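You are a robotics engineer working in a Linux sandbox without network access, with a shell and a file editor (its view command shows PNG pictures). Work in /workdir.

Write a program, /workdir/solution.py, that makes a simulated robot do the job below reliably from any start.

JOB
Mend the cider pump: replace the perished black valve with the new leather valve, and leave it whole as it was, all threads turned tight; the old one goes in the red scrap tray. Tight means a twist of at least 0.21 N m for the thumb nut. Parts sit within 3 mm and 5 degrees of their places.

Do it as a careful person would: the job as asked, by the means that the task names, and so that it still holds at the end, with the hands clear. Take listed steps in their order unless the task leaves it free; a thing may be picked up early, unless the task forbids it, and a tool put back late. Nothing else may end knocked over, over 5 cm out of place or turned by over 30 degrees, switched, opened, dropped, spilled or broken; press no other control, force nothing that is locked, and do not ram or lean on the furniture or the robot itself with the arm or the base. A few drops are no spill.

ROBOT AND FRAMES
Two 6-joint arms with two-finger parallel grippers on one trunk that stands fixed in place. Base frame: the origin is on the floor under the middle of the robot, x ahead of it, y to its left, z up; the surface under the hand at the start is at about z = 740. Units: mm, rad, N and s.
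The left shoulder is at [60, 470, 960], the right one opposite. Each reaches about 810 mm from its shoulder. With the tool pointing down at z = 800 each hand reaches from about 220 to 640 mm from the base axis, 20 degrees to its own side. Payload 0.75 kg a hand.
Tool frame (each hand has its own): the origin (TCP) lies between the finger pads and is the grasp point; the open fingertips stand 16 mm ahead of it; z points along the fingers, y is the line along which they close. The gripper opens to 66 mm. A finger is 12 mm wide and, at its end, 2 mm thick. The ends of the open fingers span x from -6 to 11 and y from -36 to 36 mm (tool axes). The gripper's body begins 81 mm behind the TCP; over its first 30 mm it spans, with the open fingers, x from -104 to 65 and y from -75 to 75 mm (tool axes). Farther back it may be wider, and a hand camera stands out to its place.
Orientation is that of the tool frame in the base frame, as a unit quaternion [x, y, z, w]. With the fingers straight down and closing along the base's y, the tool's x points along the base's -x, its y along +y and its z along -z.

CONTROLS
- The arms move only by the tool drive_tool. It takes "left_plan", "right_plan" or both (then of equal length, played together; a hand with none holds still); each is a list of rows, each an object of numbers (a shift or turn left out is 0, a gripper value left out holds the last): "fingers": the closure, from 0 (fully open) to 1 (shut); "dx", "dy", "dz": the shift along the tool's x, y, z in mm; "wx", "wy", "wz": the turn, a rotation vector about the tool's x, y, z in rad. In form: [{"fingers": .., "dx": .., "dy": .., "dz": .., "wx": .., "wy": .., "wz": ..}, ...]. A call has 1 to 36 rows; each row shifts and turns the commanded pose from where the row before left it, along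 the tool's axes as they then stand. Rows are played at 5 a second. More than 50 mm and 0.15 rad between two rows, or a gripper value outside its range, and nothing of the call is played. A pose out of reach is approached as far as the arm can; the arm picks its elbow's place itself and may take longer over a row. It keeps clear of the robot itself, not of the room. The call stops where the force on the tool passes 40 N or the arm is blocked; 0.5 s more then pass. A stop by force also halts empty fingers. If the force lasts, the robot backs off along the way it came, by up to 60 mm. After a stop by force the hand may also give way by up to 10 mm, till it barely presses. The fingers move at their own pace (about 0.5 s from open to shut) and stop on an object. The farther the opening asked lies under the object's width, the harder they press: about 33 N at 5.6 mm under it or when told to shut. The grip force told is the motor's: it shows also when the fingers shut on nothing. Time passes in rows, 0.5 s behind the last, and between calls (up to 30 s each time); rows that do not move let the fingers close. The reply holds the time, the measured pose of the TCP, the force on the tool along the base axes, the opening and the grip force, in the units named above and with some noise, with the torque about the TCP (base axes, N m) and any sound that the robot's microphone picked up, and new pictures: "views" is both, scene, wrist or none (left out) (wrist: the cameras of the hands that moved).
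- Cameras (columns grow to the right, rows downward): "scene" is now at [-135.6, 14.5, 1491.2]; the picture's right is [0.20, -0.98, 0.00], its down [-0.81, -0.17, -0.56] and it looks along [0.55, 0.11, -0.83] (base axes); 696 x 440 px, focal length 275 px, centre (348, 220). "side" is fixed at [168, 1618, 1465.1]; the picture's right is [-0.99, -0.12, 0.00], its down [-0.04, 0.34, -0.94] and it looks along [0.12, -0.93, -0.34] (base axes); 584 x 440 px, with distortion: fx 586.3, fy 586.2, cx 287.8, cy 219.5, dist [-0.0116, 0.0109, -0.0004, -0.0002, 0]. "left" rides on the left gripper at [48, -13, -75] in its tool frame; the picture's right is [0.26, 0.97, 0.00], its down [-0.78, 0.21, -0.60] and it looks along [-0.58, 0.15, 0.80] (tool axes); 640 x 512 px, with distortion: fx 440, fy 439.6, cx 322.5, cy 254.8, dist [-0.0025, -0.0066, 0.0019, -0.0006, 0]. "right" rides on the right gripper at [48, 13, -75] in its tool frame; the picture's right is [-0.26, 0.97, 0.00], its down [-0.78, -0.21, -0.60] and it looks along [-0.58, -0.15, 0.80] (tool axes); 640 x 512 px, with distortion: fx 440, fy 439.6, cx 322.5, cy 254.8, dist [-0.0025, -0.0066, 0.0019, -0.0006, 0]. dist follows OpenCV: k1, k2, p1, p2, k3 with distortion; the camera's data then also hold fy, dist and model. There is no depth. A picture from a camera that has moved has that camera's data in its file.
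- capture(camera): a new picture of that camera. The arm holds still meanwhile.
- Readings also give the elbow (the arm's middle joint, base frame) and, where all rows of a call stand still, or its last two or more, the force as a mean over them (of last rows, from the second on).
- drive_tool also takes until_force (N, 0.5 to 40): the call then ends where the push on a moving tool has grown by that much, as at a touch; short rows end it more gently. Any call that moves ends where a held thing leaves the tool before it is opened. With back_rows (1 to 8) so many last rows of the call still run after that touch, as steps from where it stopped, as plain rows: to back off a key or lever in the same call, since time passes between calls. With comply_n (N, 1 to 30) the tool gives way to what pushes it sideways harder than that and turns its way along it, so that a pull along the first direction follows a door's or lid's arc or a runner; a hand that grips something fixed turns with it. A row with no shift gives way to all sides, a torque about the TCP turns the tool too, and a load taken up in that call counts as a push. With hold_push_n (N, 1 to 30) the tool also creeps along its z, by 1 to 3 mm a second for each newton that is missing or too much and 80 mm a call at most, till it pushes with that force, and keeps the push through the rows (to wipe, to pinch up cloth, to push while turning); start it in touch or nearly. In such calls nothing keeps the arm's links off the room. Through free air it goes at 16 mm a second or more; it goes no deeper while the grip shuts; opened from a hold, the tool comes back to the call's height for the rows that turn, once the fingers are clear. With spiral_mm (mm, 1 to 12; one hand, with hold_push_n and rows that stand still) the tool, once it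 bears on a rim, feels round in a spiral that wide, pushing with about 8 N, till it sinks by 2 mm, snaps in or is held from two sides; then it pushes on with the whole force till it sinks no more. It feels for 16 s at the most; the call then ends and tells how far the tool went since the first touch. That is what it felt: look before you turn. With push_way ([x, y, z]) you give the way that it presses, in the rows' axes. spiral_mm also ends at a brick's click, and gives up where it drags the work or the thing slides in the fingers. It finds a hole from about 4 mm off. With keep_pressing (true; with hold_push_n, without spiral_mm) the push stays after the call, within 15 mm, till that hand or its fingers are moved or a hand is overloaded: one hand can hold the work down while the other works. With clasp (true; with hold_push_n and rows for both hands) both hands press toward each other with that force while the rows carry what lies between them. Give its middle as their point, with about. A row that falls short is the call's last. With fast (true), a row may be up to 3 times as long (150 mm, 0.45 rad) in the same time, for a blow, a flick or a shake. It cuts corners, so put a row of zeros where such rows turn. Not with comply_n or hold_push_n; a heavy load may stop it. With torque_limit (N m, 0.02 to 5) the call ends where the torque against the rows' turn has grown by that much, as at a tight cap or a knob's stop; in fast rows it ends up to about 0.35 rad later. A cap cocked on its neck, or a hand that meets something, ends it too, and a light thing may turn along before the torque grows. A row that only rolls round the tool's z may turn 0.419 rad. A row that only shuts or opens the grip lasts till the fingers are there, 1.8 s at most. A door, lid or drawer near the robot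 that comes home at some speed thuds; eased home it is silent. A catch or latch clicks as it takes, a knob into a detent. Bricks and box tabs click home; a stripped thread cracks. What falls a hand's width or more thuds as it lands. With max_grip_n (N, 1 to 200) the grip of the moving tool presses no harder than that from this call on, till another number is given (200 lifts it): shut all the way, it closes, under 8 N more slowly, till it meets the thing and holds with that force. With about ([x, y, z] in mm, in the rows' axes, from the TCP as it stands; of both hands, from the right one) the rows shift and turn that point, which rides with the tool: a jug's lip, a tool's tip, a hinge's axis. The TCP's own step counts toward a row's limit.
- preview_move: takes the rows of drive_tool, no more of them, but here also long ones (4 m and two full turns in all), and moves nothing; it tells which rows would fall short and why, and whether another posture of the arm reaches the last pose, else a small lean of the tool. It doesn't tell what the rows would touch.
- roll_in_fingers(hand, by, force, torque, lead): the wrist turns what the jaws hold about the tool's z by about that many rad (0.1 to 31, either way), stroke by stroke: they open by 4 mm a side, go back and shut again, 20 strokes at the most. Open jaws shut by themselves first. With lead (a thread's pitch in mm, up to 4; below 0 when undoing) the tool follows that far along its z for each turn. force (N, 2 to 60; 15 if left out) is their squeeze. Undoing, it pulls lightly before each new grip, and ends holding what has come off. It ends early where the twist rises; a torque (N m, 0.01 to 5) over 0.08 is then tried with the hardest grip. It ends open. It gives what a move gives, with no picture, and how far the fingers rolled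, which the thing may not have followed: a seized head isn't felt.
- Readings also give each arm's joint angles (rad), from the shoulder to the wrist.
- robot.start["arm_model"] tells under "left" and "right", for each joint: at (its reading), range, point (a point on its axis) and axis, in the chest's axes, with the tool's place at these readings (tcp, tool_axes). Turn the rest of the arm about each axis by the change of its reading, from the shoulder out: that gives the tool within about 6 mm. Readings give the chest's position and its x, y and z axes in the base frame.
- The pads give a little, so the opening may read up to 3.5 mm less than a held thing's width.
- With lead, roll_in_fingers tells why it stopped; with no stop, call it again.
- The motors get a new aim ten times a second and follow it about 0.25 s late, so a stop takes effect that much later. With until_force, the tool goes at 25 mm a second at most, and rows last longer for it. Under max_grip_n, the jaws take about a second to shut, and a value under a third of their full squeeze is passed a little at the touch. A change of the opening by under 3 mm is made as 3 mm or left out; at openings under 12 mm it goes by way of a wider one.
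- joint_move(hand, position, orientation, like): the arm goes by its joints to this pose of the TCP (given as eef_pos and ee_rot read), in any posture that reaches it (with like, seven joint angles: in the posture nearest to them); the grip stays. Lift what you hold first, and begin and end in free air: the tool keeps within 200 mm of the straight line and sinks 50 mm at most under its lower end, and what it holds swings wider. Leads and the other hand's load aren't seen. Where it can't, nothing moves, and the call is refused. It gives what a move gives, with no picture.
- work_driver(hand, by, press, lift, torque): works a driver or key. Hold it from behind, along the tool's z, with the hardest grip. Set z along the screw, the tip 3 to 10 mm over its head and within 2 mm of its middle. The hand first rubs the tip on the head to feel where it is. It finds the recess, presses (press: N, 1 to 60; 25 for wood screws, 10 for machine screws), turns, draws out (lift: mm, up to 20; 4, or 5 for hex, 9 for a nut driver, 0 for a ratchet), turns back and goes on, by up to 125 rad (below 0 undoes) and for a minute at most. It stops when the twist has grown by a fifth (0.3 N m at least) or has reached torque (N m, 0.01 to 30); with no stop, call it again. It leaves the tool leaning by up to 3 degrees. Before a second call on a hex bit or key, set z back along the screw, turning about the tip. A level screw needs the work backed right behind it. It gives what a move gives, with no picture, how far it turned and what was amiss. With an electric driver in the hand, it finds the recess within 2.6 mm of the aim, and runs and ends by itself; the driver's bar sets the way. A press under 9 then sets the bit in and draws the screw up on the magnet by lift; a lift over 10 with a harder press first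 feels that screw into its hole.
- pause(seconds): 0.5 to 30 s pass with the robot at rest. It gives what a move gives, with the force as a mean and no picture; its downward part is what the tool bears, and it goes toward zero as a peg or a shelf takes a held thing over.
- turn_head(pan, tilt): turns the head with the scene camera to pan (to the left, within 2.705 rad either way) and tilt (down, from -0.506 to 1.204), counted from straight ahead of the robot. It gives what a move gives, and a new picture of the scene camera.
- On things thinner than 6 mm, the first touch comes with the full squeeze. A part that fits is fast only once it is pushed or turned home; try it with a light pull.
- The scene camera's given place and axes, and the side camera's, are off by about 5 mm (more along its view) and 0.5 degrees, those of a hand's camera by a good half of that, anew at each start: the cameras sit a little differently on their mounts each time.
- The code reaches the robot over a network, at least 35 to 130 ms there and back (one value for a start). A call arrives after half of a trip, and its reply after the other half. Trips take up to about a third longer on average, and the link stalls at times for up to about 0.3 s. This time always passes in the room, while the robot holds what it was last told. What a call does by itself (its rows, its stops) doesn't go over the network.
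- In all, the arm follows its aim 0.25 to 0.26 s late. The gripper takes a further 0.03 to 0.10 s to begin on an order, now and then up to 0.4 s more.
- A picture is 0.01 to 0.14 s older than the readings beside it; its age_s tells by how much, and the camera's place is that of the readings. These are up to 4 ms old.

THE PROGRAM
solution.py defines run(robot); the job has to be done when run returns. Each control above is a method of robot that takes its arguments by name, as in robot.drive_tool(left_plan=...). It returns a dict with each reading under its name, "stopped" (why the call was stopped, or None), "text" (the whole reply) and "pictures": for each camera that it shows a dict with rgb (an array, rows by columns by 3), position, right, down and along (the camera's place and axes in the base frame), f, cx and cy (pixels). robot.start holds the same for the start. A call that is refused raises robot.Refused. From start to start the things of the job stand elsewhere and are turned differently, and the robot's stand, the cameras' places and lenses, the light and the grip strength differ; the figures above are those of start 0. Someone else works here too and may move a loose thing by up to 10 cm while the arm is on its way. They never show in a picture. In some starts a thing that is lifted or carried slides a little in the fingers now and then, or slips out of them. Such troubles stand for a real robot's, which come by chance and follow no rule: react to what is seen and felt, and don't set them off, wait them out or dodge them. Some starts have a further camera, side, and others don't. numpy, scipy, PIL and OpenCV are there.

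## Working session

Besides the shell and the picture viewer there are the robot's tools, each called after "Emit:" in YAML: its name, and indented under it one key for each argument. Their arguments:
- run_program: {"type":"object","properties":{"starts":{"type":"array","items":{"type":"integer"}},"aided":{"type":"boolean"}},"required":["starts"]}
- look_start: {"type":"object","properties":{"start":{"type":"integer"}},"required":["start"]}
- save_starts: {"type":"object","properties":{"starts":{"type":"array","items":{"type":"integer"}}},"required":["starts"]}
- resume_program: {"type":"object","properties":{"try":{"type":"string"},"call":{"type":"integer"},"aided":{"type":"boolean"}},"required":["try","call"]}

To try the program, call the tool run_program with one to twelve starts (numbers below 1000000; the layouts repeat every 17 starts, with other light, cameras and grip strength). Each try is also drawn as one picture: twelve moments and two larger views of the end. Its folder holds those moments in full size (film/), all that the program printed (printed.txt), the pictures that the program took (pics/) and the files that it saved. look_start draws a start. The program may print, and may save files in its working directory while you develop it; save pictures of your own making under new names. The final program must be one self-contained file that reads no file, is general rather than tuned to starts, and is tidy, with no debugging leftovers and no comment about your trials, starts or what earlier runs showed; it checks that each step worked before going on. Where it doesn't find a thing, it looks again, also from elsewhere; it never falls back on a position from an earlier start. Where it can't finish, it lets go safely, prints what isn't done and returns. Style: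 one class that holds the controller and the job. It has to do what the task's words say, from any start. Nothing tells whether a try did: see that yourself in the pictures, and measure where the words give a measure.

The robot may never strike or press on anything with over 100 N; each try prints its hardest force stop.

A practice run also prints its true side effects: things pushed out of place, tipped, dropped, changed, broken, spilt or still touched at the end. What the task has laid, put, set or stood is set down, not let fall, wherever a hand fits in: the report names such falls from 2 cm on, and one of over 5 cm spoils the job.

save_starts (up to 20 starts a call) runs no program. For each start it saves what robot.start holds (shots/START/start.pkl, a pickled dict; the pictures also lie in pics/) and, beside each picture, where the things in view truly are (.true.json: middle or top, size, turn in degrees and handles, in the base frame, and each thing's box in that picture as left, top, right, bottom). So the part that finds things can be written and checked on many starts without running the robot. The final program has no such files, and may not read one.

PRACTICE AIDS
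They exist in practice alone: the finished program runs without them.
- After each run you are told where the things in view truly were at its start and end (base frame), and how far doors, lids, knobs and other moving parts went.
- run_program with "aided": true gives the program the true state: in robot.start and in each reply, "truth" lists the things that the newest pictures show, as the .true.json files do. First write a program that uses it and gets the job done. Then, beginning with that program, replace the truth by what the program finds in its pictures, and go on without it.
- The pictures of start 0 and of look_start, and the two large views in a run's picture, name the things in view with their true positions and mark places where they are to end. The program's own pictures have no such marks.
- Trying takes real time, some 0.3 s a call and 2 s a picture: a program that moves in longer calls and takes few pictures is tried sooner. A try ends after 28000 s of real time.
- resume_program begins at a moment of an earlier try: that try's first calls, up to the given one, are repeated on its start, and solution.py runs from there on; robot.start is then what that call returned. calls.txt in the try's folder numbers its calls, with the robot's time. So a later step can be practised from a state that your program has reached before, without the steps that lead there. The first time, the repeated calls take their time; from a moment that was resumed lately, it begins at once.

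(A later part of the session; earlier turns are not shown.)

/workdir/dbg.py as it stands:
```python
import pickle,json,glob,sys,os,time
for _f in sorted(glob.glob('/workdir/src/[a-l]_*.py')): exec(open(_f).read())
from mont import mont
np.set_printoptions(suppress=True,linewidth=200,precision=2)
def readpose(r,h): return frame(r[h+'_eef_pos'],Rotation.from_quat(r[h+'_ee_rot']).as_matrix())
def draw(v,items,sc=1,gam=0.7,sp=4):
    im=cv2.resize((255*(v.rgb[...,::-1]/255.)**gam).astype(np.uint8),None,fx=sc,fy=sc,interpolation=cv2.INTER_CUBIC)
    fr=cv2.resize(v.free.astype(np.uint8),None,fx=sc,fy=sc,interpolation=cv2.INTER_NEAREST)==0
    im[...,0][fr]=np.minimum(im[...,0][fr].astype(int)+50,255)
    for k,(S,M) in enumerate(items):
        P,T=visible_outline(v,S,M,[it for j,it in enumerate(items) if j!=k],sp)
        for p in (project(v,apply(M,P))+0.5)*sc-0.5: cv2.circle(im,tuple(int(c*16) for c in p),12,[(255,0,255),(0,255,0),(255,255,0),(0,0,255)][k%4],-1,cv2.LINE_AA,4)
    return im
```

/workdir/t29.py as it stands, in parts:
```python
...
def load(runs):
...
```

```bash
cd /workdir && cat runs/037_start0/dev.txt | cut -c1-220
```

```text
  #338 t560 === STEP 3 barrel
  #338 t560 take barrel left lean 1.22 merit 0.87 to [285. 280. 740.]
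  #341 t569 went left [338.4  70.9 873.6] off [ 0.3 -0.   1.9] 5s
  #342 t569 v0 foot ok q0.84 c0.75 n543 d [-4.1  2.5  1.3] tilt 0.5 
  #343 t571 settle x0 [ 0.4  1.4 -0.5] [ 0.1 -0.  -0.1]
  #344 t571 v1 foot ok q0.86 c0.71 n602 d [-0.8 -0.2 -0.3] tilt 0.2 
  #349 t578 settle x4 [-0.4 -0.7  0.9] [ 0.1 -0.3 -0. ]
  #351 t580 clamp left barrel 54.8 32.8
  #371 t601 slide to 31 x20: 22.6 aside [-1.3 -0.  -0.2] [-0.9 -0.3] F [1.6, -9.3, -27.3]
  #381 t612 slide to -5 x10: 7.1 aside [0.1 0.2 0.2] [-2.   1.5] F [1.0, -5.1, -1.9]
  #385 t616 v2 foot ok q0.62 c0.63 n573 d [-0.8  0.6  7.4] tilt 0.1 
  #385 t616 RECOVER None
  #385 t616 take barrel left lean 1.22 merit 0.89 to [285. 280. 740.]
  #387 t621 went left [335.7  74.5 873.6] off [-0.6 -0.2  1.2] 1s
  #388 t621 v3 foot ok q0.65 c0.70 n537 d [ 4.1 -1.5  1.4] tilt 1.6 
  #389 t623 settle x0 [ 0.1 -0.6 -0. ] [-0.3  0.   0.4]
  #390 t623 v4 foot ok q0.57 c0.63 n618 d [-0.1  0.7  1.3] tilt 0.6 
  #392 t626 settle x1 [-0.1  0.8 -1. ] [-0.1  0.1  0.6]
  #394 t628 clamp left barrel 52.5 33.0
  #400 t635 slide to 31 x6: 4.7 aside [-1.   0.3 -0.3] [-1.9 -0.4] F [6.4, -14.0, -26.6]
  #404 t639 slide to -5 x4: 2.8 aside [-1.1  0.8  0.3] [-2.6  1.3] F [0.2, 2.5, 4.6]
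  #408 t643 v5 foot ok q0.65 c0.72 n561 d [7.7 1.4 0.3] tilt 4.1 
  #408 t643 RECOVER None
  #408 t643 take barrel left lean 1.22 merit 0.92 to [285. 280. 740.]
  #410 t648 went left [339.5  72.7 873.6] off [-0.2  0.5  0. ] 1s
  #411 t648 v6 foot ok q0.66 c0.73 n562 d [ 6.2  1.5 -0.4] tilt 3.2 
  #412 t650 settle x0 [-0.2 -0.8 -0.3] [ 0.1 -0.1 -0.2]
  #413 t650 v7 foot ok q0.59 c0.70 n636 d [2.8 1.6 0.8] tilt 1.6 
  #416 t654 settle x2 [ 0.1 -0.4 -0.1] [ 0.3 -0.5  0. ]
  #418 t656 clamp left barrel 52.9 32.8
  #422 t661 slide to 31 x4: 3.0 aside [-0.6  0.5  0.3] [-2.2 -0.2] F [4.4, -13.7, -25.9]
  #426 t665 slide to -5 x4: 0.6 aside [-0.3  0.6  0.6] [-3.4  1.1] F [0.1, -3.8, 0.5]
  #430 t669 v8 foot ok q0.55 c0.71 n602 d [2.8 1.6 0.4] tilt 1.7 
  #430 t669 RECOVER None
  #430 t669 take barrel left lean 1.22 merit 0.96 to [285. 280. 740.]
  #432 t673 went left [344.   71.8 873.6] off [ 0.2 -0.4  0.4] 1s
  #433 t673 v9 foot ok q0.56 c0.77 n551 d [ 1.5  0.2 -0.8] tilt 0.7 
  #434 t675 settle x0 [ 0.6 -0.1  0.2] [ 0.1 -0.  -0.2]
  #435 t675 v10 foot ok q0.52 c0.68 n632 d [-0.1  1.3  1.8] tilt 0.2 
  #437 t678 settle x1 [ 0.3  0.4 -1. ] [-0.2 -0.1  0.5]
  #439 t681 clamp left barrel 52.2 32.4
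  #478 t723 slide to 31 x39: 25.9 aside [-1.2  0.4  0.1] [-0.7 -0.1] F [3.2, -8.1, -25.2]
  #487 t732 slide to -5 x9: 0.1 aside [-0.3  0.5  0.2] [-1.8  0.7] F [-5.8, 9.2, 7.4]
  #491 t736 v11 foot ok q0.55 c0.69 n597 d [ 3.3  1.1 -0.3] tilt 1.9 
  #491 t736 RECOVER None
  #491 t736 take barrel left lean 1.22 merit 0.98 to [285. 280. 740.]
  #493 t741 went left [345.2  72.4 873.6] off [ 0.3  0.  -0.1] 2s
  #494 t741 v12 foot ok q0.56 c0.77 n552 d [ 1.1  0.  -1.6] tilt 0.5 
  #495 t743 settle x0 [ 0.2 -0.1  0.7] [-0.1 -0.   0. ]
  #496 t743 v13 foot ok q0.51 c0.68 n647 d [0.3 1.6 1.7] tilt 0.8 
  #505 t754 settle x8 [1.6 1.1 0.1] [-0.  -0.7  0.5]
  #507 t756 clamp left barrel 52.2 33.0
  #515 t765 slide to 31 x8: 5.2 aside [-0.9  0.3 -0.6] [-0.5 -0.5] F [-3.2, -2.0, -25.8]
  #520 t770 slide to -5 x5: 1.1 aside [-0.1  1.  -0.7] [-1.2  0.1] F [-8.9, 9.7, 6.9]
  #524 t774 v14 foot ok q0.52 c0.74 n595 d [ 0.2 -0.4  0.8] tilt 0.2 
  #524 t774 RECOVER None
  #524 t774 take barrel left lean 1.22 merit 0.99 to [285. 280. 740.]
  #526 t779 went left [347.7  77.2 873.6] off [3.5 0.7 0.8] 2s
  #527 t779 v15 foot ok q0.53 c0.75 n553 d [ 6.6  1.  -1.2] tilt 3.0 
  #531 t784 settle x3 [-0.3 -0.3  0.7] [-0.1 -0.1 -0.1]
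  #532 t784 v16 foot BAD q0.50 c0.69 n638 d [1.6 0.9 2.1] tilt 1.1 
  #532 t784 v16 foot BAD q0.50 c0.69 n638 d [1.6 0.9 2.1] tilt 1.1 
  #532 t784 RECOVER foot
  #533 t788 went left [ 203.8   97.  1091.7] off [-0.   0.9 -0.4] 4s
  #534 t788 v17 foot ok q0.64 c0.75 n691 d [379.8  79.7 726.5] tilt 2.3 
  #535 t796 went left [ 258.6  100.7 1021.4] off [ 0.6 -1.  -0.2] 8s
  #536 t796 v18 foot ok q0.69 c0.67 n874 d [ -0.6  -3.6 -10.9] tilt 1.2 
  #536 t796 take barrel left lean 1.22 merit 0.99 to [285. 280. 740.]
  #538 t803 went left [339.6  81.3 873.6] off [0.2 0.7 1.3] 3s
  #539 t803 v19 foot ok q0.53 c0.80 n558 d [ 7.4 -9.3 -0. ] tilt 4.0 
  #540 t805 settle x0 [-0.7  0.1 -0.1] [-0.  -0.   0.1]
  #541 t805 v20 foot ok q0.55 c0.70 n600 d [-1.2  3.3 -0.9] tilt 1.7 
  #543 t808 settle x1 [ 1.1  0.2 -0.1] [-0.3 -0.3  0.2]
  #545 t811 clamp left barrel 54.4 33.2
  #556 t822 slide to 31 x11: 15.0 aside [-1.3  0.9 -0. ] [ 1.7 -0.1] F [0.6, -7.1, -25.7]
  #564 t831 slide to -5 x8: 4.3 aside [-0.3  1.1 -0.7] [-0.   2.2] F [-3.8, 4.0, 1.1]
  #568 t836 v21 foot BAD q0.43 c0.66 n534 d [-0.6  1.8 -1.5] tilt 0.5 
  #568 t836 v21 foot BAD q0.43 c0.66 n534 d [-0.6  1.8 -1.5] tilt 0.5 
  #568 t836 RECOVER foot
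  #569 t840 went left [ 191.6  102.5 1091.7] off [ 0.1 -0.4 -0.2] 4s
  #570 t840 v22 foot ok q0.67 c0.64 n708 d [372.1  76.4 734.1] tilt 2.5 
  #571 t848 went left [ 251.    98.4 1021.4] off [ 0.2  0.6 -0.6] 8s
  #572 t848 v23 foot ok q0.68 c0.65 n887 d [ 2.8 -2.8 -3.7] tilt 2.4 
  #572 t848 take barrel left lean 1.22 merit 0.97 to [285. 280. 740.]
  #574 t854 went left [343.6  83.1 873.6] off [-1.  -1.2  1. ] 3s
  #575 t854 v24 foot ok q0.51 c0.61 n542 d [ 3.1 -7.7  0.6] tilt 1.5 
  #576 t856 settle x0 [-1.2 -0.3  0.4] [ 0.   0.1 -0. ]
  #577 t856 v25 foot BAD q0.41 c0.65 n644 d [-1.4  1.7  5.4] tilt 0.6 
  #577 t856 v25 foot BAD q0.44 c0.66 n606 d [ 2.6 -4.1  2.9] tilt 4.2 
Stopped, as it went wrong too often with the barrel. Not done: lift off the barrel, plunger and head; take out the valve guard; lay the old valve in the scrap tray; seat the new valve; put back the valve guard; put back 
  #579 SOUND heard: thud
  #579 t862 went left [ 300.  380. 1060.] off [-0.8 -0.9  0.1] 6s
```

View /workdir/runs/037_start0/film.png

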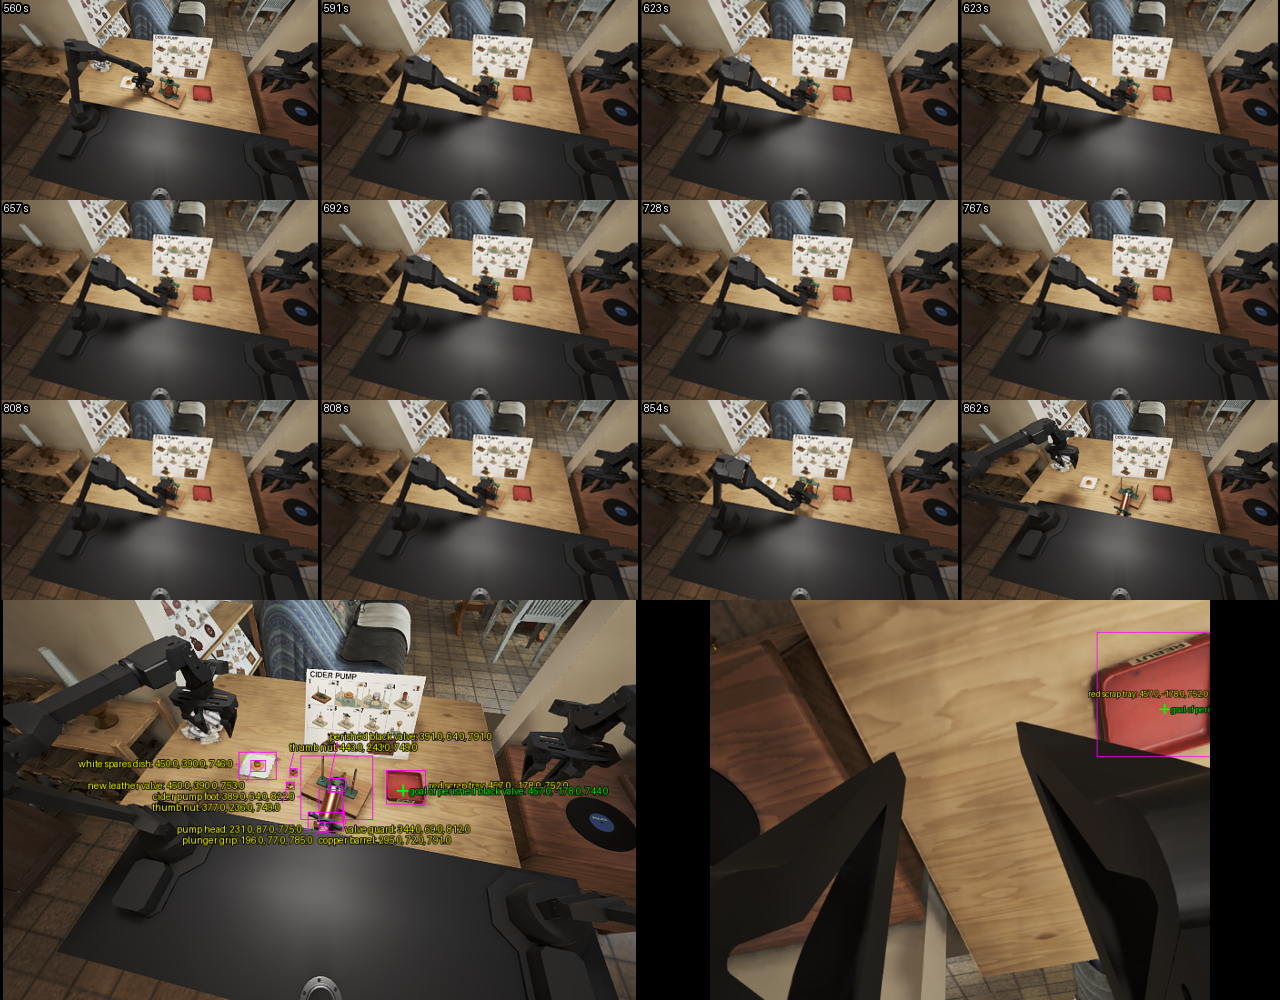

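```bash
cd /workdir && cat t26.py; python3 t26.py 037_start0 349 385; cat trk.py; python3 trk.py 037_start0 barrel head foot guard | head -70
```

```text
from dbg import *
sys.modules['__main__'].Record=Record
L=pickle.load(open(glob.glob('runs/'+sys.argv[1]+'*')[0]+'/log.pkl','rb'))
a,b=int(sys.argv[2]),int(sys.argv[3]);q0=None
for c in L['calls']:
    if not a<=c['n']<=b: continue
    if q0 is None: q0=c['q'];print(q0)
    print(c['n'],c['h'][0],'dq',((c['q']-q0)*1000).round(0),'e',((c['aim']-c['q'])*1000).round(0),'F',c['F'].round(0),'M',c['M'].round(2),'z%.1f w%.1f'%(c['tool'][2,3],c['w']),'S' if c['stop'] else '')
[ 1.21  0.65  1.87 -1.78  1.02  2.47]
349 l dq [0. 0. 0. 0. 0. 0.] e [ 4. -6. -1. -6.  9. -2.] F [ 1. -0. -2.] M [ 0.    0.14 -0.04] z853.8 w65.9 
350 l dq [ 0.  1. -1. -1.  6. -4.] e [ 3. -7.  0.  4. -3.  0.] F [ 0. -1. -2.] M [ 0.03 -0.07  0.  ] z854.7 w65.9 
351 l dq [-0. -2.  0. -1.  1. -8.] e [ 3. -5. -1.  4.  1.  4.] F [-1. -1.  0.] M [ 0.01 -0.28  0.07] z854.8 w54.8 
352 l dq [  2. -19.  -0.  10.   2. -27.] e [  1. -39. -11. -15.  18.   3.] F [  1.  -3. -15.] M [-0.05  0.1  -0.07] z862.6 w54.8 
353 l dq [  2. -37.  -1.  19.   2. -43.] e [  3. -40. -11.  -6.  18.  -5.] F [  2.  -5. -16.] M [ 0.02  0.1  -0.16] z870.9 w54.8 
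354 l dq [  2. -43.  -1.  34.  -0. -65.] e [  3. -55. -13.  -5.  11.  -8.] F [  3.  -6. -20.] M [ 0.04 -0.13  0.  ] z871.6 w54.8 
355 l dq [  2. -44.   0.  39.  -0. -78.] e [  3. -59. -14.  -8.  18.  -3.] F [  2.  -6. -21.] M [-0.03  0.09 -0.1 ] z871.7 w54.8 
356 l dq [  1. -46.  -1.  31.   4. -74.] e [  3. -65. -15. -14.  18.  -2.] F [  3.  -7. -23.] M [-0.04  0.22 -0.01] z874.2 w54.8 
357 l dq [  2. -46.  -0.  41.  -4. -87.] e [  3. -66. -13.  -2.  12.  -6.] F [  3.  -8. -23.] M [ 0.02 -0.13  0.02] z871.8 w54.8 
358 l dq [  2. -46.  -2.  45.  -0. -85.] e [  3. -68. -15. -15.  19.   2.] F [  3.  -8. -24.] M [ 0.01  0.14 -0.04] z872.6 w54.8 
359 l dq [  1. -48.  -8.  41.   5. -90.] e [  4. -74. -15. -16.  22.   2.] F [  3.  -9. -25.] M [-0.07  0.23  0.04] z876.4 w54.8 
360 l dq [  1. -49.   5.  28.  -1. -82.] e [  3. -78.  -6. -10.  13.  -3.] F [  4. -14. -25.] M [ 0.04 -0.08  0.04] z873.4 w54.8 
361 l dq [  2. -49.   2.  29.  12. -76.] e [  2. -76. -18. -18.  15.   1.] F [  2.  -6. -25.] M [-0.04  0.21  0.02] z876.2 w54.8 
362 l dq [  1. -50.   3.  30.   0. -81.] e [  4. -74. -18.  -0.  14. -11.] F [  3.  -9. -26.] M [ 0.02 -0.2   0.01] z874.6 w54.8 
363 l dq [  1. -51.  -2.  32.   2. -86.] e [  3. -78. -16. -12.  16.   1.] F [  3.  -7. -25.] M [ 0.01  0.05 -0.15] z876.5 w54.8 
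364 l dq [  2. -52.  -4.  49.  -3. -98.] e [  3. -73. -15. -10.  14.  -3.] F [  3.  -8. -26.] M [ 0.03 -0.17  0.02] z875.4 w54.8 
365 l dq [   2.  -53.  -11.   51.   -2. -106.] e [  3. -78. -14. -14.  18.   4.] F [  4.  -9. -27.] M [ 0.03  0.03 -0.16] z877.5 w54.8 
366 l dq [  1. -53.  -1.  47.  -2. -99.] e [  3. -76.  -3. -18.  12.   3.] F [  5. -15. -26.] M [ 0.04 -0.06  0.13] z875.4 w54.8 
367 l dq [   1.  -54.   -7.   48.   -3. -104.] e [  3. -79. -16. -14.  17.   1.] F [  4.  -9. -26.] M [ 0.02  0.07 -0.19] z877.2 w54.8 
368 l dq [  1. -56.   0.  41.  -7. -99.] e [  3. -74.  -3. -15.  16.   6.] F [  5. -14. -26.] M [ 0.02 -0.02  0.15] z876.1 w54.8 
369 l dq [  1. -56.  -1.  40.   2. -91.] e [  3. -77. -20. -12.  19.  -3.] F [  3.  -8. -26.] M [0.   0.1  0.03] z878.0 w54.8 
370 l dq [  -1.  -58.   -0.   49.   -6. -103.] e [  4. -72. -17.  -7.  14.  -4.] F [  2.  -7. -24.] M [ 0.01 -0.15  0.02] z876.9 w54.8 
371 l dq [   0.  -58.   -2.   49.   -5. -104.] e [  2. -80. -20. -12.  13.  -3.] F [  2.  -9. -27.] M [-0.02 -0.02  0.17] z877.4 w54.8 
372 l dq [ -1. -48.  -3.  44.  -9. -77.] e [  4.  -3. -12. -11.  10.  -5.] F [-0.  0. -7.] M [-0.02  0.    0.18] z872.6 w54.8 
373 l dq [  0. -34.  -3.  28.  -5. -59.] e [  2.  -3. -13.  -9.  13.  -6.] F [-3.  4. -4.] M [-0.02  0.21  0.02] z867.8 w54.8 
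374 l dq [ -1. -26.  -2.  17.  -3. -40.] e [  4.   2. -13.  -5.  16.  -8.] F [-2.  3. -4.] M [-0.06  0.21  0.  ] z865.2 w54.8 
375 l dq [ -0. -24.  -5.  21.   1. -43.] e [  3.   7.  -9. -19.  14.   8.] F [-2.  4. -1.] M [-0.05  0.17  0.02] z865.1 w54.8 
376 l dq [ -1. -19.  -7.  14.   0. -41.] e [  3.   7. -11.  -9.   9.   6.] F [-4.  4. -2.] M [ 0.03 -0.01  0.15] z863.4 w54.8 
377 l dq [ -2. -18.  -7.  20.  -6. -50.] e [  4. -23. -12.   4.   8.  -1.] F [-0. -1. -7.] M [ 0.02 -0.15  0.06] z862.0 w54.8 
378 l dq [ -2. -19.  -6.  12.  -7. -36.] e [  3. -22.   2.  -7.   5.  -0.] F [ 2. -6. -9.] M [ 0.02 -0.02  0.18] z862.3 w54.8 
379 l dq [ -2. -15.  -5.   4.  -0. -24.] e [  3.   9. -13.   4.  11.  -6.] F [-3.  6.  2.] M [-0.02  0.26 -0.07] z861.9 w54.8 
380 l dq [ -3. -15.  -7.   7.  -1. -25.] e [ 3. 11. -7.  3.  1. -2.] F [-4.  7.  6.] M [ 0.01  0.35 -0.09] z861.9 w54.8 
381 l dq [ -4. -17.  -2.  -0.  -5. -24.] e [  4. -12.   8.   2.  -6.   2.] F [ 1. -5. -2.] M [ 0.07 -0.2   0.24] z861.9 w54.8 
382 l dq [ -4. -16.  -3.   0.  -5. -24.] e [ 3. -7. -0.  2.  3. -3.] F [-1.  0. -2.] M [ 0.01 -0.09  0.01] z861.9 w54.8 
383 l dq [ -4. -17.  -2.   0.  -5. -24.] e [ 3. -6. -1.  2.  3. -3.] F [ 0. -0.  0.] M [-0.01  0.04 -0.04] z862.0 w65.9 
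384 l dq [ 81. -97.  80.  71.  48. -30.] e [  8. -13.   3.   6.   6.   4.] F [ 2. -6. -5.] M [ 0.    0.07 -0.16] z879.6 w65.9 
# trk.py RUN [names]: where things truly were at each view, changes only
import pickle,glob,sys
for d in sorted(glob.glob('/workdir/runs/'+sys.argv[1]+'*')):
  L=pickle.load(open(d+'/log.pkl','rb'));print(d[14:],'marks',{k:v[0] for k,v in L['marks'].items()})
  for nm in sys.argv[2:] or ['foot']:
    last=None;out=[]
    for i,e in enumerate(L['log']):
        T=[o for o in e['truth'] or [] if nm in o['name'] and 'centre' in o]
        if not T: continue
        c=[tuple(round(a) for a in (*o['centre'],o['yaw'],o['tilt'])) for o in T]
        if last is None or len(c)!=len(last) or max(abs(a-b) for p,q in zip(c,last) for a,b in zip(p,q))>1: out.append('v%d%s %s'%(i,e['tag'],' '.join(str(p).replace(' ','') for p in c)));last=c
    print('  ',nm,' | '.join(out))
037_start0 marks {0: 0, 1: 20, 2: 166, 3: 338}
   barrel v0#342 (390,64,836,-107,0) | v2#385 (384,67,840,-107,9) | v5#408 (387,64,842,-108,6) | v8#430 (388,64,842,-110,6) | v14#524 (390,64,842,-110,6) | v21#568 (390,64,842,-106,9)
   head v0#342 (372,69,899,-106,0) | v2#385 (370,70,905,-106,3) | v5#408 (370,69,904,-106,6) | v21#568 (364,70,911,-103,13)
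   foot v0#342 (389,64,822,-106,0)
   guard 
```

```bash
cd /workdir && ls runs | tail -30; for r in runs/03[0-6]*; do echo $r; grep -A6 "clamp .* barrel" $r/dev.txt 2>/dev/null | cut -c1-200 | head -12; done; grep -n "def lift" -A22 src_c5/p_job.py
```

```text
016_start5
016_start9
017_start9
018_start9
019_start9
020_start9
021_start9
022_start9
023_start9
024_start9
025_start9
026_start9
027_start9
028_start9
029_start0
029_start5
029_start9
030_start0
030_start1
030_start13
030_start3
030_start8
030_start9
031_start9
032_start9
033_start9
034_start9
035_start0
036_start9
037_start0
runs/030_start0
  #348 t577 clamp left barrel 54.8 33.0
  #350 t580 settle x2 [ 0.5 -0.1  5.7] [-0.5 -0.7  0.1]
  #352 t582 settle x2 [ 0.6 -0.2  3.6] [-0.3 -1.  -0.2]
  #353 t583 settle x1 [ 0.2 -0.4  2.4] [-0.2 -0.6 -0.1]
  #355 t585 settle x2 [ 1.  -0.6  3. ] [ 0.1 -1.  -0.3]
  #356 t586 settle x1 [ 0.5 -0.1  1.5] [ 0.1 -0.4 -0. ]
  #358 t587 v40 barrel ok q0.94 c0.85 n67 d [ 0.5 -0.3 -0. ] tilt 0.8 err [-0.7 -0.3 -0.4] true [390.0, 65.0, 875.0] yaw -107 tilt 0
runs/030_start1
runs/030_start13
  #430 t720 clamp right barrel 55.0 32.4
  #432 t722 settle x2 [0.1 0.4 5.9] [ 0.  -0.3  0.1]
  #434 t724 settle x2 [0.6 0.9 8.9] [ 0.4 -1.   0.2]
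  #436 t727 settle x2 [ 0.6  2.1 15.3] [ 0.7 -1.   0.5]
  #437 STOP stopped in row 2 (right hand): the force on the tool passed its limit at 40 N (the readings are from after the stop); the commande
  #438 STOP stopped in row 3 (right hand): the force on the tool passed its limit at 40 N (the readings are from after the stop); the commande
  #438 t730 settle x2 [ 2.5  3.4 22.4] [ 0.8 -2.3  0.5]
runs/030_start3
  #323 t493 clamp right barrel 54.8 32.9
  #325 t495 settle x2 [0.7 1.2 5.5] [ 0.3 -0.3  0.3]
  #327 t497 settle x2 [2.2 1.5 4. ] [ 0.4 -0.1  0.3]
  #329 t499 settle x2 [1.7 2.2 3.5] [0.4 0.1 0.3]
  #331 t501 settle x2 [0.8 0.6 1.7] [-0.2  0.3 -0.1]
  #332 t502 settle x1 [0.4 0.4 1.5] [-0.6  0.6 -0.1]
  #334 t503 v39 barrel ok q0.89 c0.85 n68 d [1.  0.7 0. ] tilt 0.6 err [-0.4 -0.2  0.5] true [381.0, -86.0, 872.0] yaw -58 tilt 1
runs/030_start8
  #353 t519 clamp right barrel 55.2 32.9
  #355 t521 settle x2 [0.1 0.1 6.1] [ 0.1 -0.3  0.3]
  #357 t523 settle x2 [ 1.5  2.2 11.8] [ 0.5 -1.4  0.6]
  #359 t524 settle x2 [ 2.7  2.7 17. ] [ 0.6 -1.1  0.6]
  #361 STOP stopped in row 2 (right hand): the force on the tool passed its limit at 40 N (the readings are from after the stop); the commande
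  #361 t527 settle x2 [ 3.   2.  22.9] [ 1.2 -1.   0.2]
  #362 STOP stopped in row 3 (right hand): the force on the tool passed its limit at 40 N (the readings are from after the stop); the commande
runs/030_start9
  #322 t519 clamp right barrel 54.8 33.0
  #324 t521 settle x2 [-0.1  0.   5.9] [ 0.2 -0.2  0.1]
  #326 t523 settle x2 [ 1.4  2.5 11.8] [ 0.5 -0.7 -0.2]
  #328 t525 settle x2 [ 1.7  2.7 17.6] [ 0.5 -0.9  0. ]
  #330 t528 settle x2 [ 3.1  3.5 22.2] [ 0.8 -1.1  0.5]
  #331 STOP stopped in row 2 (right hand): the force on the tool passed its limit at 40 N (the readings are from after the stop); the commande
  #332 STOP stopped in row 3 (right hand): the force on the tool passed its limit at 40 N (the readings are from after the stop); the commande
runs/031_start9
  #322 t518 clamp right barrel 54.8 32.4
  #324 t520 settle x2 [0.1 0.3 5.9] [ 0.2 -0.3  0.1]
  #326 t522 settle x2 [ 0.2  1.6 11.4] [ 0.7 -0.9 -0.1]
  #328 t524 settle x2 [ 0.3  1.9 17.4] [ 0.9 -1.1 -0.1]
  #330 STOP stopped in row 1 (right hand): the force on the tool passed its limit at 40 N (the readings are from after the stop); the commande
  #330 t526 settle x2 [ 0.5  2.2 23.6] [ 1.  -1.2 -0.1]
  #331 STOP stopped in row 3 (right hand): the force on the tool passed its limit at 40 N (the readings are from after the stop); the commande
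runs/032_start9
  #322 t518 clamp right barrel 54.8 33.1
Stopped, as x. Not done: lift off the barrel, plunger and head
runs/033_start9
runs/034_start9
runs/035_start0
  #398 t658 clamp left barrel 54.8 32.5
  #400 t660 settle x2 [ 0.6 -1.   5.9] [-0.2 -0.6 -0.2]
  #402 t662 settle x2 [ 1.2 -1.6  6.9] [-0.6 -1.   0.2]
  #404 t664 settle x2 [ 1.  -1.5  2.8] [-0.1  0.1  0.4]
  #406 t667 settle x2 [ 1.5 -3.9  4.5] [-0.3 -0.3  0.3]
  #408 t669 settle x2 [ 0.6 -0.   1.8] [ 0.3 -0.2  0.6]
  #410 t670 v2 barrel ok q0.95 c0.86 n84 d [ 1.8 -0.4  0. ] tilt 0.4 err [-0.1  0.5  0.4] true [390.0, 65.0, 873.0] yaw -107 tilt 1
runs/036_start9
36:    def lift(self, hand, name):
37-        """Takes the part in the shut jaws over from what it stood on."""
38-        place = inverse(self.tool(hand)) @ self.pose(name)
39-        place[1, 3] -= apply(place, UP * PARTS[name].height)[1]
40-        self.things[name] = Record(parent=hand, place=place)
41-        self.motors[hand].doubt[:, 0, 0] += PLAY ** 2 * (name == 'barrel')
42-        above = backed(self.tool(hand), up=PARTS[name].lift)
43-        if name == 'barrel':
44-            self.things['knob'].place = SUNK_KNOB
45-            for height in (-34, -28, -22, -16, -10):
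46-                self.settle(hand, backed(above, up=height), (2, 3, 0.03, 0.03), tries=2)
47-        self.move(hand, above, pace=7)
48-        self.check_hold(hand, name, self.view(hand))
49-
50-    def take(self, name, grip):
51-        self.approach(grip.hand, name, grip.hold)
52-        self.clamp(grip.hand, name)
53-        self.lift(grip.hand, name)
54-
55-    def goal(self, name, parent, place):
56-        """The tool's pose that has the held part at a place on the parent."""
57-        return self.pose(parent) @ place @ inverse(self.things[name].place)
58-
```

```bash
cd /workdir && cat show.py t25.py; python3 t25.py 037_start0 1 2; ls runs/037_start0/ runs/037_start0/film; python3 - <<'E'
import pickle
L=pickle.load(open('/workdir/runs/037_start0/log.pkl','rb'))
for i in (1,2,5):
    print(i)
    for o in L['log'][i]['truth']: print('  ',{k:v for k,v in o.items() if k!='box'})
E
```

```text
# show.py RUN cols scale [idx...] : logged views with the fitted outlines
from dbg import *
def views(run):
    L=pickle.load(open(glob.glob('/workdir/runs/'+run+'*')[0]+'/log.pkl','rb'));out=[]
    for e in L['log']:
        v=Record(**e);v.rgb=cv2.imdecode(v.jpg,1);v.tone=cv2.GaussianBlur(16*np.sqrt(v.rgb.astype(np.float32)),(0,0),0.7);v.clues=None
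        v.free=np.zeros(v.rgb.shape[:2],bool);v.free[5:-5,5:-5]=True;mask_fingers(v,v.mount,v.width);out.append(v)
    return out
def marked(v,sc=1):
    if not v.fits: return draw(v,[],sc)
    v.pose=v.fits[-1][3]
    return draw(v,[(PARTS[n].solids,v.pose@inverse(vp)@p) for n,al,p,vp,*_ in v.fits],sc,sp=7)
if __name__=='__main__':
    V=views(sys.argv[1]);idx=[int(a) for a in sys.argv[4:]] or range(len(V))
    mont([marked(V[i]) for i in idx],'v/m1.png',int(sys.argv[2]),float(sys.argv[3]),[f'{i} {V[i].h} {V[i].tag}' for i in idx])
from show import *
V=views(sys.argv[1])
ims=[]
for i in map(int,sys.argv[2:]):
    v=V[i];im=draw(v,[],2,0.6)[:560]
    ims.append(im[::-1,::-1].copy())
mont(ims,'v/m1.png',1,1.0,['']*len(ims))
runs/037_start0/:
calls.txt
dev.txt
film
film.png
log.pkl
pics
printed.txt
solution.py

runs/037_start0/film:
00_560s.png
01_591s.png
02_623s.png
03_623s.png
04_657s.png
05_692s.png
06_728s.png
07_767s.png
08_808s.png
09_808s.png
10_854s.png
11_862s.png
1
   {'name': 'cider pump foot', 'centre': [389.0, 64.0, 822.0], 'size': [220.0, 150.0, 163.0], 'yaw': -106.0, 'tilt': 0, 'foot_top_z': [740.0, 903.0]}
   {'name': 'new leather valve', 'centre': [450.0, 390.0, 753.0], 'size': [54.0, 54.0, 18.0], 'yaw': -90.0, 'tilt': 0, 'foot_top_z': [744.0, 762.0]}
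   {'name': 'copper barrel', 'centre': [390.0, 64.0, 836.0], 'size': [56.0, 56.0, 100.0], 'yaw': -107.0, 'tilt': 0, 'foot_top_z': [786.0, 886.0]}
   {'name': 'pump plunger', 'centre': [390.0, 64.0, 875.0], 'size': [47.0, 47.0, 125.0], 'yaw': -107.0, 'tilt': 0, 'foot_top_z': [813.0, 938.0]}
   {'name': 'pump head', 'centre': [372.0, 69.0, 899.0], 'size': [140.0, 94.0, 27.0], 'yaw': -106.0, 'tilt': 0, 'foot_top_z': [885.0, 912.0]}
   {'name': 'thumb nut', 'centre': [443.0, 243.0, 749.0], 'size': [28.0, 28.0, 18.0], 'yaw': 34.0, 'tilt': 0, 'foot_top_z': [740.0, 758.0]}
   {'name': 'thumb nut', 'centre': [377.0, 236.0, 749.0], 'size': [28.0, 28.0, 18.0], 'yaw': 111.0, 'tilt': 0, 'foot_top_z': [740.0, 758.0]}
   {'name': 'plunger grip', 'centre': [390.0, 64.0, 946.0], 'size': [36.0, 36.0, 39.0], 'yaw': -107.0, 'tilt': 0, 'foot_top_z': [926.0, 965.0]}
   {'name': 'red scrap tray', 'top': [457.0, -178.0, 744.0], 'size': [120.0, 120.0], 'yaw': -85.0}
   {'name': 'red scrap tray', 'centre': [457.0, -178.0, 752.0], 'size': [130.0, 130.0, 25.0], 'yaw': -85.0, 'tilt': 0, 'foot_top_z': [740.0, 765.0]}
   {'name': 'pump leaflet', 'centre': [680.0, 28.0, 873.0], 'size': [420.0, 193.0, 265.0], 'yaw': -85.0, 'tilt': 0, 'foot_top_z': [740.0, 1005.0]}
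   {'name': 'white spares dish', 'centre': [450.0, 390.0, 746.0], 'size': [120.0, 120.0, 12.0], 'yaw': -90.0, 'tilt': 0, 'foot_top_z': [740.0, 752.0]}
2
   {'name': 'cider pump foot', 'centre': [389.0, 64.0, 822.0], 'size': [220.0, 150.0, 163.0], 'yaw': -106.0, 'tilt': 0, 'foot_top_z': [740.0, 903.0]}
   {'name': 'new leather valve', 'centre': [450.0, 390.0, 753.0], 'size': [54.0, 54.0, 18.0], 'yaw': -90.0, 'tilt': 0, 'foot_top_z': [744.0, 762.0]}
   {'name': 'copper barrel', 'centre': [384.0, 67.0, 840.0], 'size': [56.0, 56.0, 100.0], 'yaw': -107.0, 'tilt': 9, 'foot_top_z': [785.0, 895.0]}
   {'name': 'pump plunger', 'centre': [387.0, 65.0, 876.0], 'size': [47.0, 47.0, 125.0], 'yaw': -108.0, 'tilt': 2, 'foot_top_z': [813.0, 939.0]}
   {'name': 'pump head', 'centre': [370.0, 70.0, 905.0], 'size': [140.0, 94.0, 27.0], 'yaw': -106.0, 'tilt': 3, 'foot_top_z': [888.0, 921.0]}
   {'name': 'thumb nut', 'centre': [443.0, 243.0, 749.0], 'size': [28.0, 28.0, 18.0], 'yaw': 34.0, 'tilt': 0, 'foot_top_z': [740.0, 758.0]}
   {'name': 'thumb nut', 'centre': [377.0, 236.0, 749.0], 'size': [28.0, 28.0, 18.0], 'yaw': 111.0, 'tilt': 0, 'foot_top_z': [740.0, 758.0]}
   {'name': 'plunger grip', 'centre': [388.0, 64.0, 946.0], 'size': [36.0, 36.0, 39.0], 'yaw': -108.0, 'tilt': 2, 'foot_top_z': [926.0, 966.0]}
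   {'name': 'red scrap tray', 'top': [457.0, -178.0, 744.0], 'size': [120.0, 120.0], 'yaw': -85.0}
   {'name': 'red scrap tray', 'centre': [457.0, -178.0, 752.0], 'size': [130.0, 130.0, 25.0], 'yaw': -85.0, 'tilt': 0, 'foot_top_z': [740.0, 765.0]}
   {'name': 'pump leaflet', 'centre': [680.0, 28.0, 873.0], 'size': [420.0, 193.0, 265.0], 'yaw': -85.0, 'tilt': 0, 'foot_top_z': [740.0, 1005.0]}
   {'name': 'white spares dish', 'centre': [450.0, 390.0, 746.0], 'size': [120.0, 120.0, 12.0], 'yaw': -90.0, 'tilt': 0, 'foot_top_z': [740.0, 752.0]}
5
   {'name': 'cider pump foot', 'centre': [389.0, 64.0, 822.0], 'size': [220.0, 150.0, 163.0], 'yaw': -106.0, 'tilt': 0, 'foot_top_z': [740.0, 903.0]}
   {'name': 'new leather valve', 'centre': [450.0, 390.0, 753.0], 'size': [54.0, 54.0, 18.0], 'yaw': -90.0, 'tilt': 0, 'foot_top_z': [744.0, 762.0]}
   {'name': 'copper barrel', 'centre': [387.0, 64.0, 842.0], 'size': [56.0, 56.0, 100.0], 'yaw': -108.0, 'tilt': 6, 'foot_top_z': [788.0, 895.0]}
   {'name': 'pump plunger', 'centre': [388.0, 64.0, 876.0], 'size': [47.0, 47.0, 125.0], 'yaw': -111.0, 'tilt': 1, 'foot_top_z': [813.0, 939.0]}
   {'name': 'pump head', 'centre': [370.0, 69.0, 904.0], 'size': [140.0, 94.0, 27.0], 'yaw': -106.0, 'tilt': 6, 'foot_top_z': [883.0, 924.0]}
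   {'name': 'thumb nut', 'centre': [443.0, 243.0, 749.0], 'size': [28.0, 28.0, 18.0], 'yaw': 34.0, 'tilt': 0, 'foot_top_z': [740.0, 758.0]}
   {'name': 'thumb nut', 'centre': [377.0, 236.0, 749.0], 'size': [28.0, 28.0, 18.0], 'yaw': 111.0, 'tilt': 0, 'foot_top_z': [740.0, 758.0]}
   {'name': 'plunger grip', 'centre': [387.0, 64.0, 946.0], 'size': [36.0, 36.0, 39.0], 'yaw': -111.0, 'tilt': 1, 'foot_top_z': [926.0, 966.0]}
   {'name': 'red scrap tray', 'top': [457.0, -178.0, 744.0], 'size': [120.0, 120.0], 'yaw': -85.0}
   {'name': 'red scrap tray', 'centre': [457.0, -178.0, 752.0], 'size': [130.0, 130.0, 25.0], 'yaw': -85.0, 'tilt': 0, 'foot_top_z': [740.0, 765.0]}
   {'name': 'pump leaflet', 'centre': [680.0, 28.0, 873.0], 'size': [420.0, 193.0, 265.0], 'yaw': -85.0, 'tilt': 0, 'foot_top_z': [740.0, 1005.0]}
   {'name': 'white spares dish', 'centre': [450.0, 390.0, 746.0], 'size': [120.0, 120.0, 12.0], 'yaw': -90.0, 'tilt': 0, 'foot_top_z': [740.0, 752.0]}
```

View /workdir/v/m1.png

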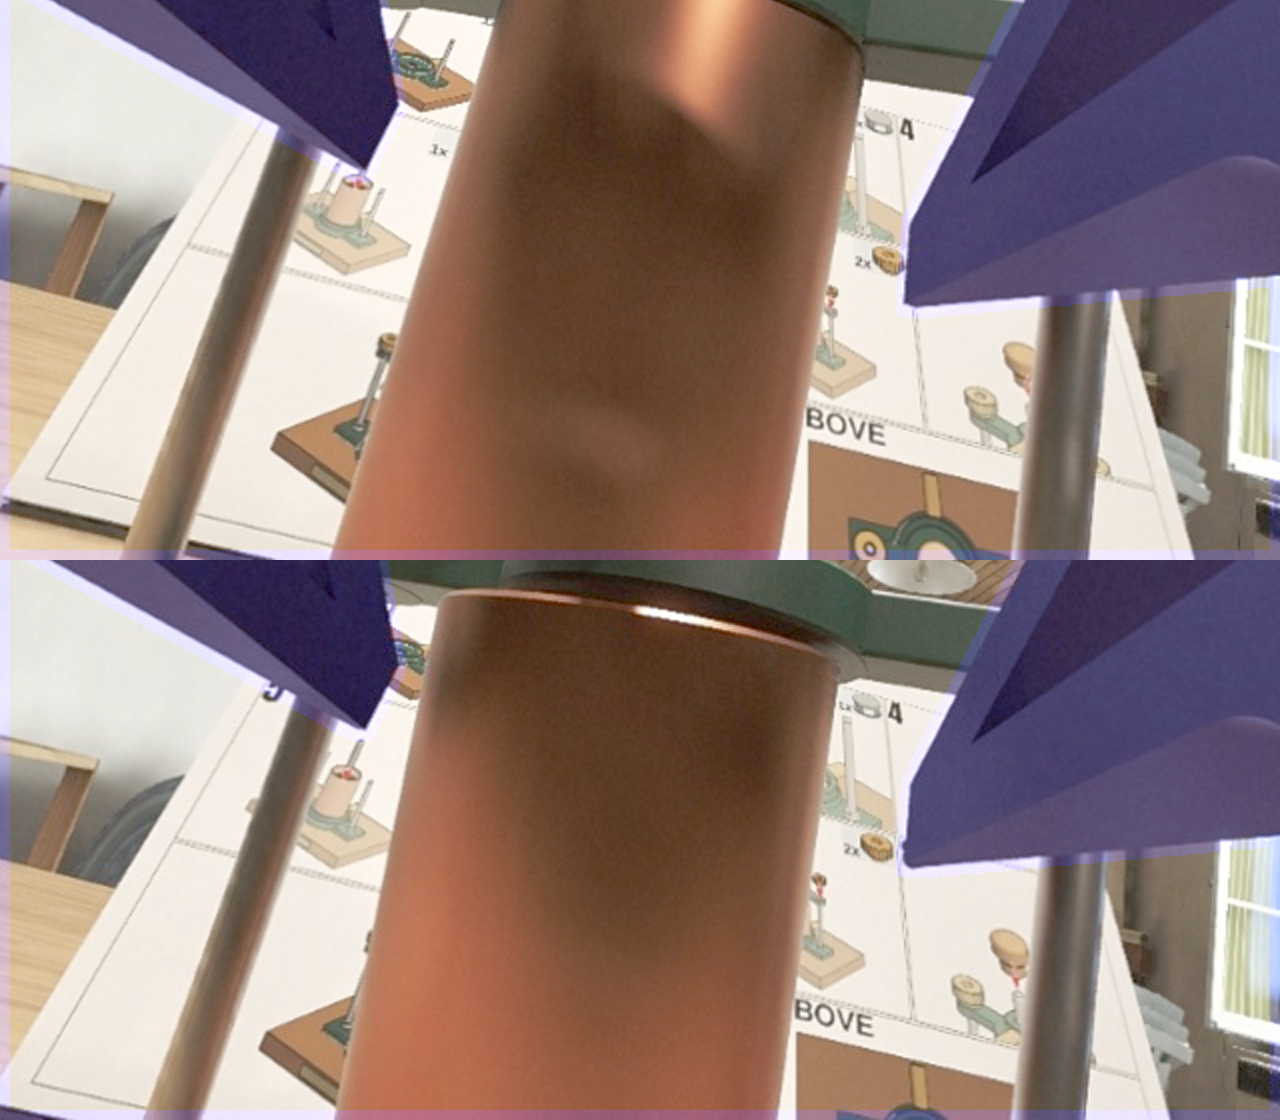

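```bash
cd /workdir && python3 t26.py 035_start0 397 412; echo; python3 t26.py 032_start9 321 360; echo;  cat runs/033_start9/dev.txt | cut -c1-200 | tail -20; echo; cat runs/034_start9/dev.txt | cut -c1-200 | tail -20; cat x1.py
```

```text
[ 1.21  0.65  1.87 -1.78  1.02  2.46]
397 l dq [0. 0. 0. 0. 0. 0.] e [ 2. -3.  1.  2. -3. -4.] F [ 1. -2. -0.] M [ 0.04 -0.06  0.08] z854.5 w65.9 
398 l dq [-0.  0. -1.  2.  1. -2.] e [ 2. -3.  2.  0. -4. -1.] F [-2. -0.  0.] M [-0.01  0.    0.2 ] z854.5 w54.8 
399 l dq [ 0. -2.  0.  7. -2. -5.] e [  2. -23.   1.   6.   0. -15.] F [ 2. -4. -7.] M [-0.14 -0.21  0.  ] z854.4 w54.8 
400 l dq [ -0.  -6.   1.  17.  -7. -15.] e [  2. -31.   1.   1.   2. -13.] F [  3.  -6. -11.] M [-0.09 -0.18  0.09] z854.5 w54.8 
401 l dq [ -2. -17.   6.  26. -24. -33.] e [  4. -41.  -4.   2.  14. -12.] F [  4.  -9. -15.] M [-0.02 -0.21  0.05] z855.1 w54.8 
402 l dq [ -1. -26.   9.  25. -19. -38.] e [  1. -44.  -1.  -7.   7.  -4.] F [  2.  -7. -16.] M [-0.02  0.1  -0.1 ] z859.5 w54.8 
403 l dq [ -0. -43.  12.  35. -17. -58.] e [  1. -46.  -2. -11.  10.   0.] F [  3.  -6. -16.] M [-0.02  0.12 -0.18] z866.3 w54.8 
404 l dq [  0. -45.  17.  13.  -7. -35.] e [  1. -26.  -3. -10.  13.  -5.] F [  2.  -4. -11.] M [-0.02  0.26  0.01] z869.6 w54.8 
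405 l dq [ -1. -63.  25.  20. -15. -50.] e [  3. -43.  -6.  -9.  12.  -2.] F [  4.  -7. -17.] M [ 0.03  0.1  -0.12] z874.4 w54.8 
406 l dq [ -1. -63.  25.  27. -14. -53.] e [  2. -28. -17. -10.  13.  -3.] F [  0.   1. -13.] M [ 0.03 -0.13  0.02] z873.9 w54.8 
407 l dq [ -1. -73.  16.  32. -22. -69.] e [  1. -48. -18.  -9.  14.  -2.] F [  1.  -2. -17.] M [ 0.03 -0.06 -0.03] z880.0 w54.8 
408 l dq [ -2. -79.  16.  33. -22. -69.] e [  3. -47. -12.  -3.  17.  -5.] F [  2.  -8. -18.] M [ 0.01  0.06 -0.08] z882.7 w54.8 
409 l dq [  -1. -101.   12.   67.  -17. -106.] e [  6. -48. -23.  -2.  15. -14.] F [  2.  -2. -17.] M [ 0.02  0.07 -0.19] z891.8 w54.8 
411 l dq [ 108. -193.   99.  160.   54. -115.] e [  5. -44.  -6.  -7.  14.  -7.] F [  4.  -9. -18.] M [ 0.02  0.06 -0.17] z910.4 w54.8 
412 l dq [  261.   368. -1391.   578.   938.  -863.] e [  1.   9. -55. -37.  15. -21.] F [ -2.  14. -11.] M [-0.1   0.17 -0.12] z1022.8 w54.8 

[ 1.32  0.92  1.24 -1.64  0.79  2.04]
321 r dq [0. 0. 0. 0. 0. 0.] e [ -1.   3.   1. -12.  -1.   6.] F [-1. -3.  0.] M [ 0.03 -0.18 -0.17] z864.2 w65.9 
322 r dq [-1.  2. -5.  8. -1. -8.] e [ -0.   1.   6. -20.   0.  15.] F [-2. -6.  2.] M [ 0.09 -0.1  -0.04] z863.9 w54.8 
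323 r dq [-1.  2. -6.  9.  0. -8.] e [ -1.  -8.   8. -14.  -0.   5.] F [-1.  1. -1.] M [ 0.16 -0.25 -0.14] z864.0 w54.8 
324 r dq [-1.  1. -6. 11. -1. -9.] e [ -0. -15.   9.  -9.   1.  -4.] F [ 1.  5. -4.] M [ 0.16 -0.14 -0.03] z864.0 w54.8 
325 r dq [ -1.   1.  -6.  13.  -1. -11.] e [ -0. -23.  10.  -4.   0. -13.] F [ 3. 11. -6.] M [ 0.25 -0.11  0.05] z864.0 w54.8 
327 r dq [ -1.  -1.  -4.  21.  -1. -19.] e [  0. -28.   9.  -5.   0. -15.] F [ 3. 10. -7.] M [ 0.27 -0.13  0.06] z864.0 w54.8 
328 r dq [ -1.  -6.   1.  25.  -2. -23.] e [  0. -32.   4.  -2.   1. -21.] F [ 4. 13. -8.] M [ 0.18 -0.18 -0.01] z864.4 w54.8 
329 r dq [ -1.  -7.  -2.  42.  -3. -42.] e [  0. -38.   7. -11.   2. -13.] F [  4.  12. -10.] M [ 0.25 -0.18 -0.06] z864.3 w54.8 
331 r dq [ -0.  -9.  -2.  51.  -4. -50.] e [  0. -44.   7. -13.   2. -16.] F [  5.  14. -12.] M [ 0.25 -0.19 -0.1 ] z864.4 w54.8 
332 r dq [ -0. -12.  -0.  60.  -6. -55.] e [  0. -48.   5. -13.   4. -21.] F [  5.  13. -14.] M [ 0.35 -0.18 -0.09] z864.7 w54.8 
333 r dq [  1. -13.  -2.  67.  -6. -62.] e [ -0. -55.   6. -13.   4. -25.] F [  4.  14. -14.] M [ 0.39 -0.16 -0.16] z864.8 w54.8 
335 r dq [  1. -13.  -3.  73.  -4. -68.] e [ -1. -62.   7. -11.   3. -30.] F [  7.  17. -15.] M [ 0.41 -0.1  -0.09] z864.9 w54.8 
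336 r dq [  2. -15.  -3.  79.  -5. -75.] e [ -1. -67.   7.  -9.   3. -34.] F [  6.  19. -16.] M [ 0.43 -0.12 -0.07] z865.1 w54.8 
337 r dq [  1. -17.  -2.  82.  -8. -79.] e [ -1. -72.   4.  -4.   6. -42.] F [  7.  20. -17.] M [ 0.5  -0.14 -0.16] z865.2 w54.8 
339 r dq [  2. -17.  -5.  92.  -5. -90.] e [ -2. -80.   6.  -6.   4. -43.] F [  8.  23. -18.] M [ 0.48 -0.08 -0.12] z865.4 w54.8 
340 r dq [  2. -19.  -4.  96.  -8. -94.] e [ -1. -84.   3.  -2.   7. -50.] F [  8.  26. -20.] M [ 0.56 -0.07 -0.1 ] z865.5 w54.8 
341 r dq [   3.  -19.   -6.  102.   -6. -100.] e [ -2. -91.   4.   2.   6. -56.] F [ 10.  31. -22.] M [0.59 0.03 0.01] z865.7 w54.8 

left_eef_pos: [301.7, 382.3, 1066.0]
left_ee_rot: [0.014, 1.0, 0.007, 0.014]
left_contact_force: [0.8, -0.7, 0.1]
left_wrist_torque: [-0.02, -0.02, 0.02]
left_width: 38.1
left_gripper_force: 0.1
left_joint angles: [0.367, -0.351, 0.0, 1.909, -0.023, 1.562, 0.339]
left_elbow: [16.1, 487.1, 1262.1]
right_eef_pos: [356.3, 118.7, 855.4]
right_ee_rot: [-0.197, 0.808, 0.116, 0.543]
right_contact_force: [6.9, 20.4, -15.1]
right_wrist_torque: [0.5, -0.1, -0.14]
right_width: 54.8
right_gripper_force: 32.6
right_joint angles: [1.321, 0.913, 0.0, 1.236, -1.576, 0.784, 1.977]
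right_elbow: [127.8, -205.1, 1096.0]
right joints allow a turn about the tool's z of: [1.047, -4.887]
chest position: [0.1, 0.3, 959.9]
chest axes: [[1.0, 0.0, -0.0002], [0.0, 1.0, -0.0003], [0.0002, 0.0003, 1.0]]
Stopped, as x. Not done: lift off the barrel, plunger and head

  #304 t493 === STEP 3 barrel
  #304 t493 take barrel right lean 1.22 merit 0.89 to [ 285. -280.  740.]
  #306 t497 went left [ 300.  380. 1060.] off [ 1.8 -0.1  3.8] 3s
  #308 t503 went right [314.6  97.4 882.6] off [-1.9  1.7  0.7] 6s
  #309 t503 v0 foot ok q0.69 c0.71 n516 d [ 3.4 -4.2 -0.3] tilt 0.5 
  #311 t506 settle x1 [ 0.3  1.  -1. ] [0.1 0.5 0.3]
  #312 t506 v1 foot ok q0.61 c0.65 n535 d [-0.1  0.  -0.3] tilt 0.1 
  #315 t510 settle x2 [ 1.2 -0.  -0.2] [-0.4  0.1 -0.1]
  #318 t515 went left [ 271.3  163.3 1011.1] off [-2.9  2.5 -0.9] 3s
  #320 t518 went left [ 298.9  172.3 1011.1] off [-1.  -1.   0.6] 2s
  #322 t520 went left [274.9 220.8 939.2] off [2.8 2.7 3.9] 3s
Stopped, as x. Not done: lift off the barrel, plunger and head

def xclamp(s,hand,name):
    tgt=apply(s.pose('head'),(0,-62,5));mount=s.mounts['left'];s.jaws('left',66)
    for way,lean,d in ((-1.3,0.0,230),(-1.75,0.0,230),(-1.45,0.7,220)):
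        axes=aimed(way,lean);tool=frame(tgt-axes@(mount[:3,:3]@unit((0,-.1,1))*d+mount[:3,3]),axes)
        s.follow('left',tool);s.view('left')
    s.view('right')
    raise RuntimeError('x')
Dev.clamp=xclamp
Dev.let_go=lambda s:None
```

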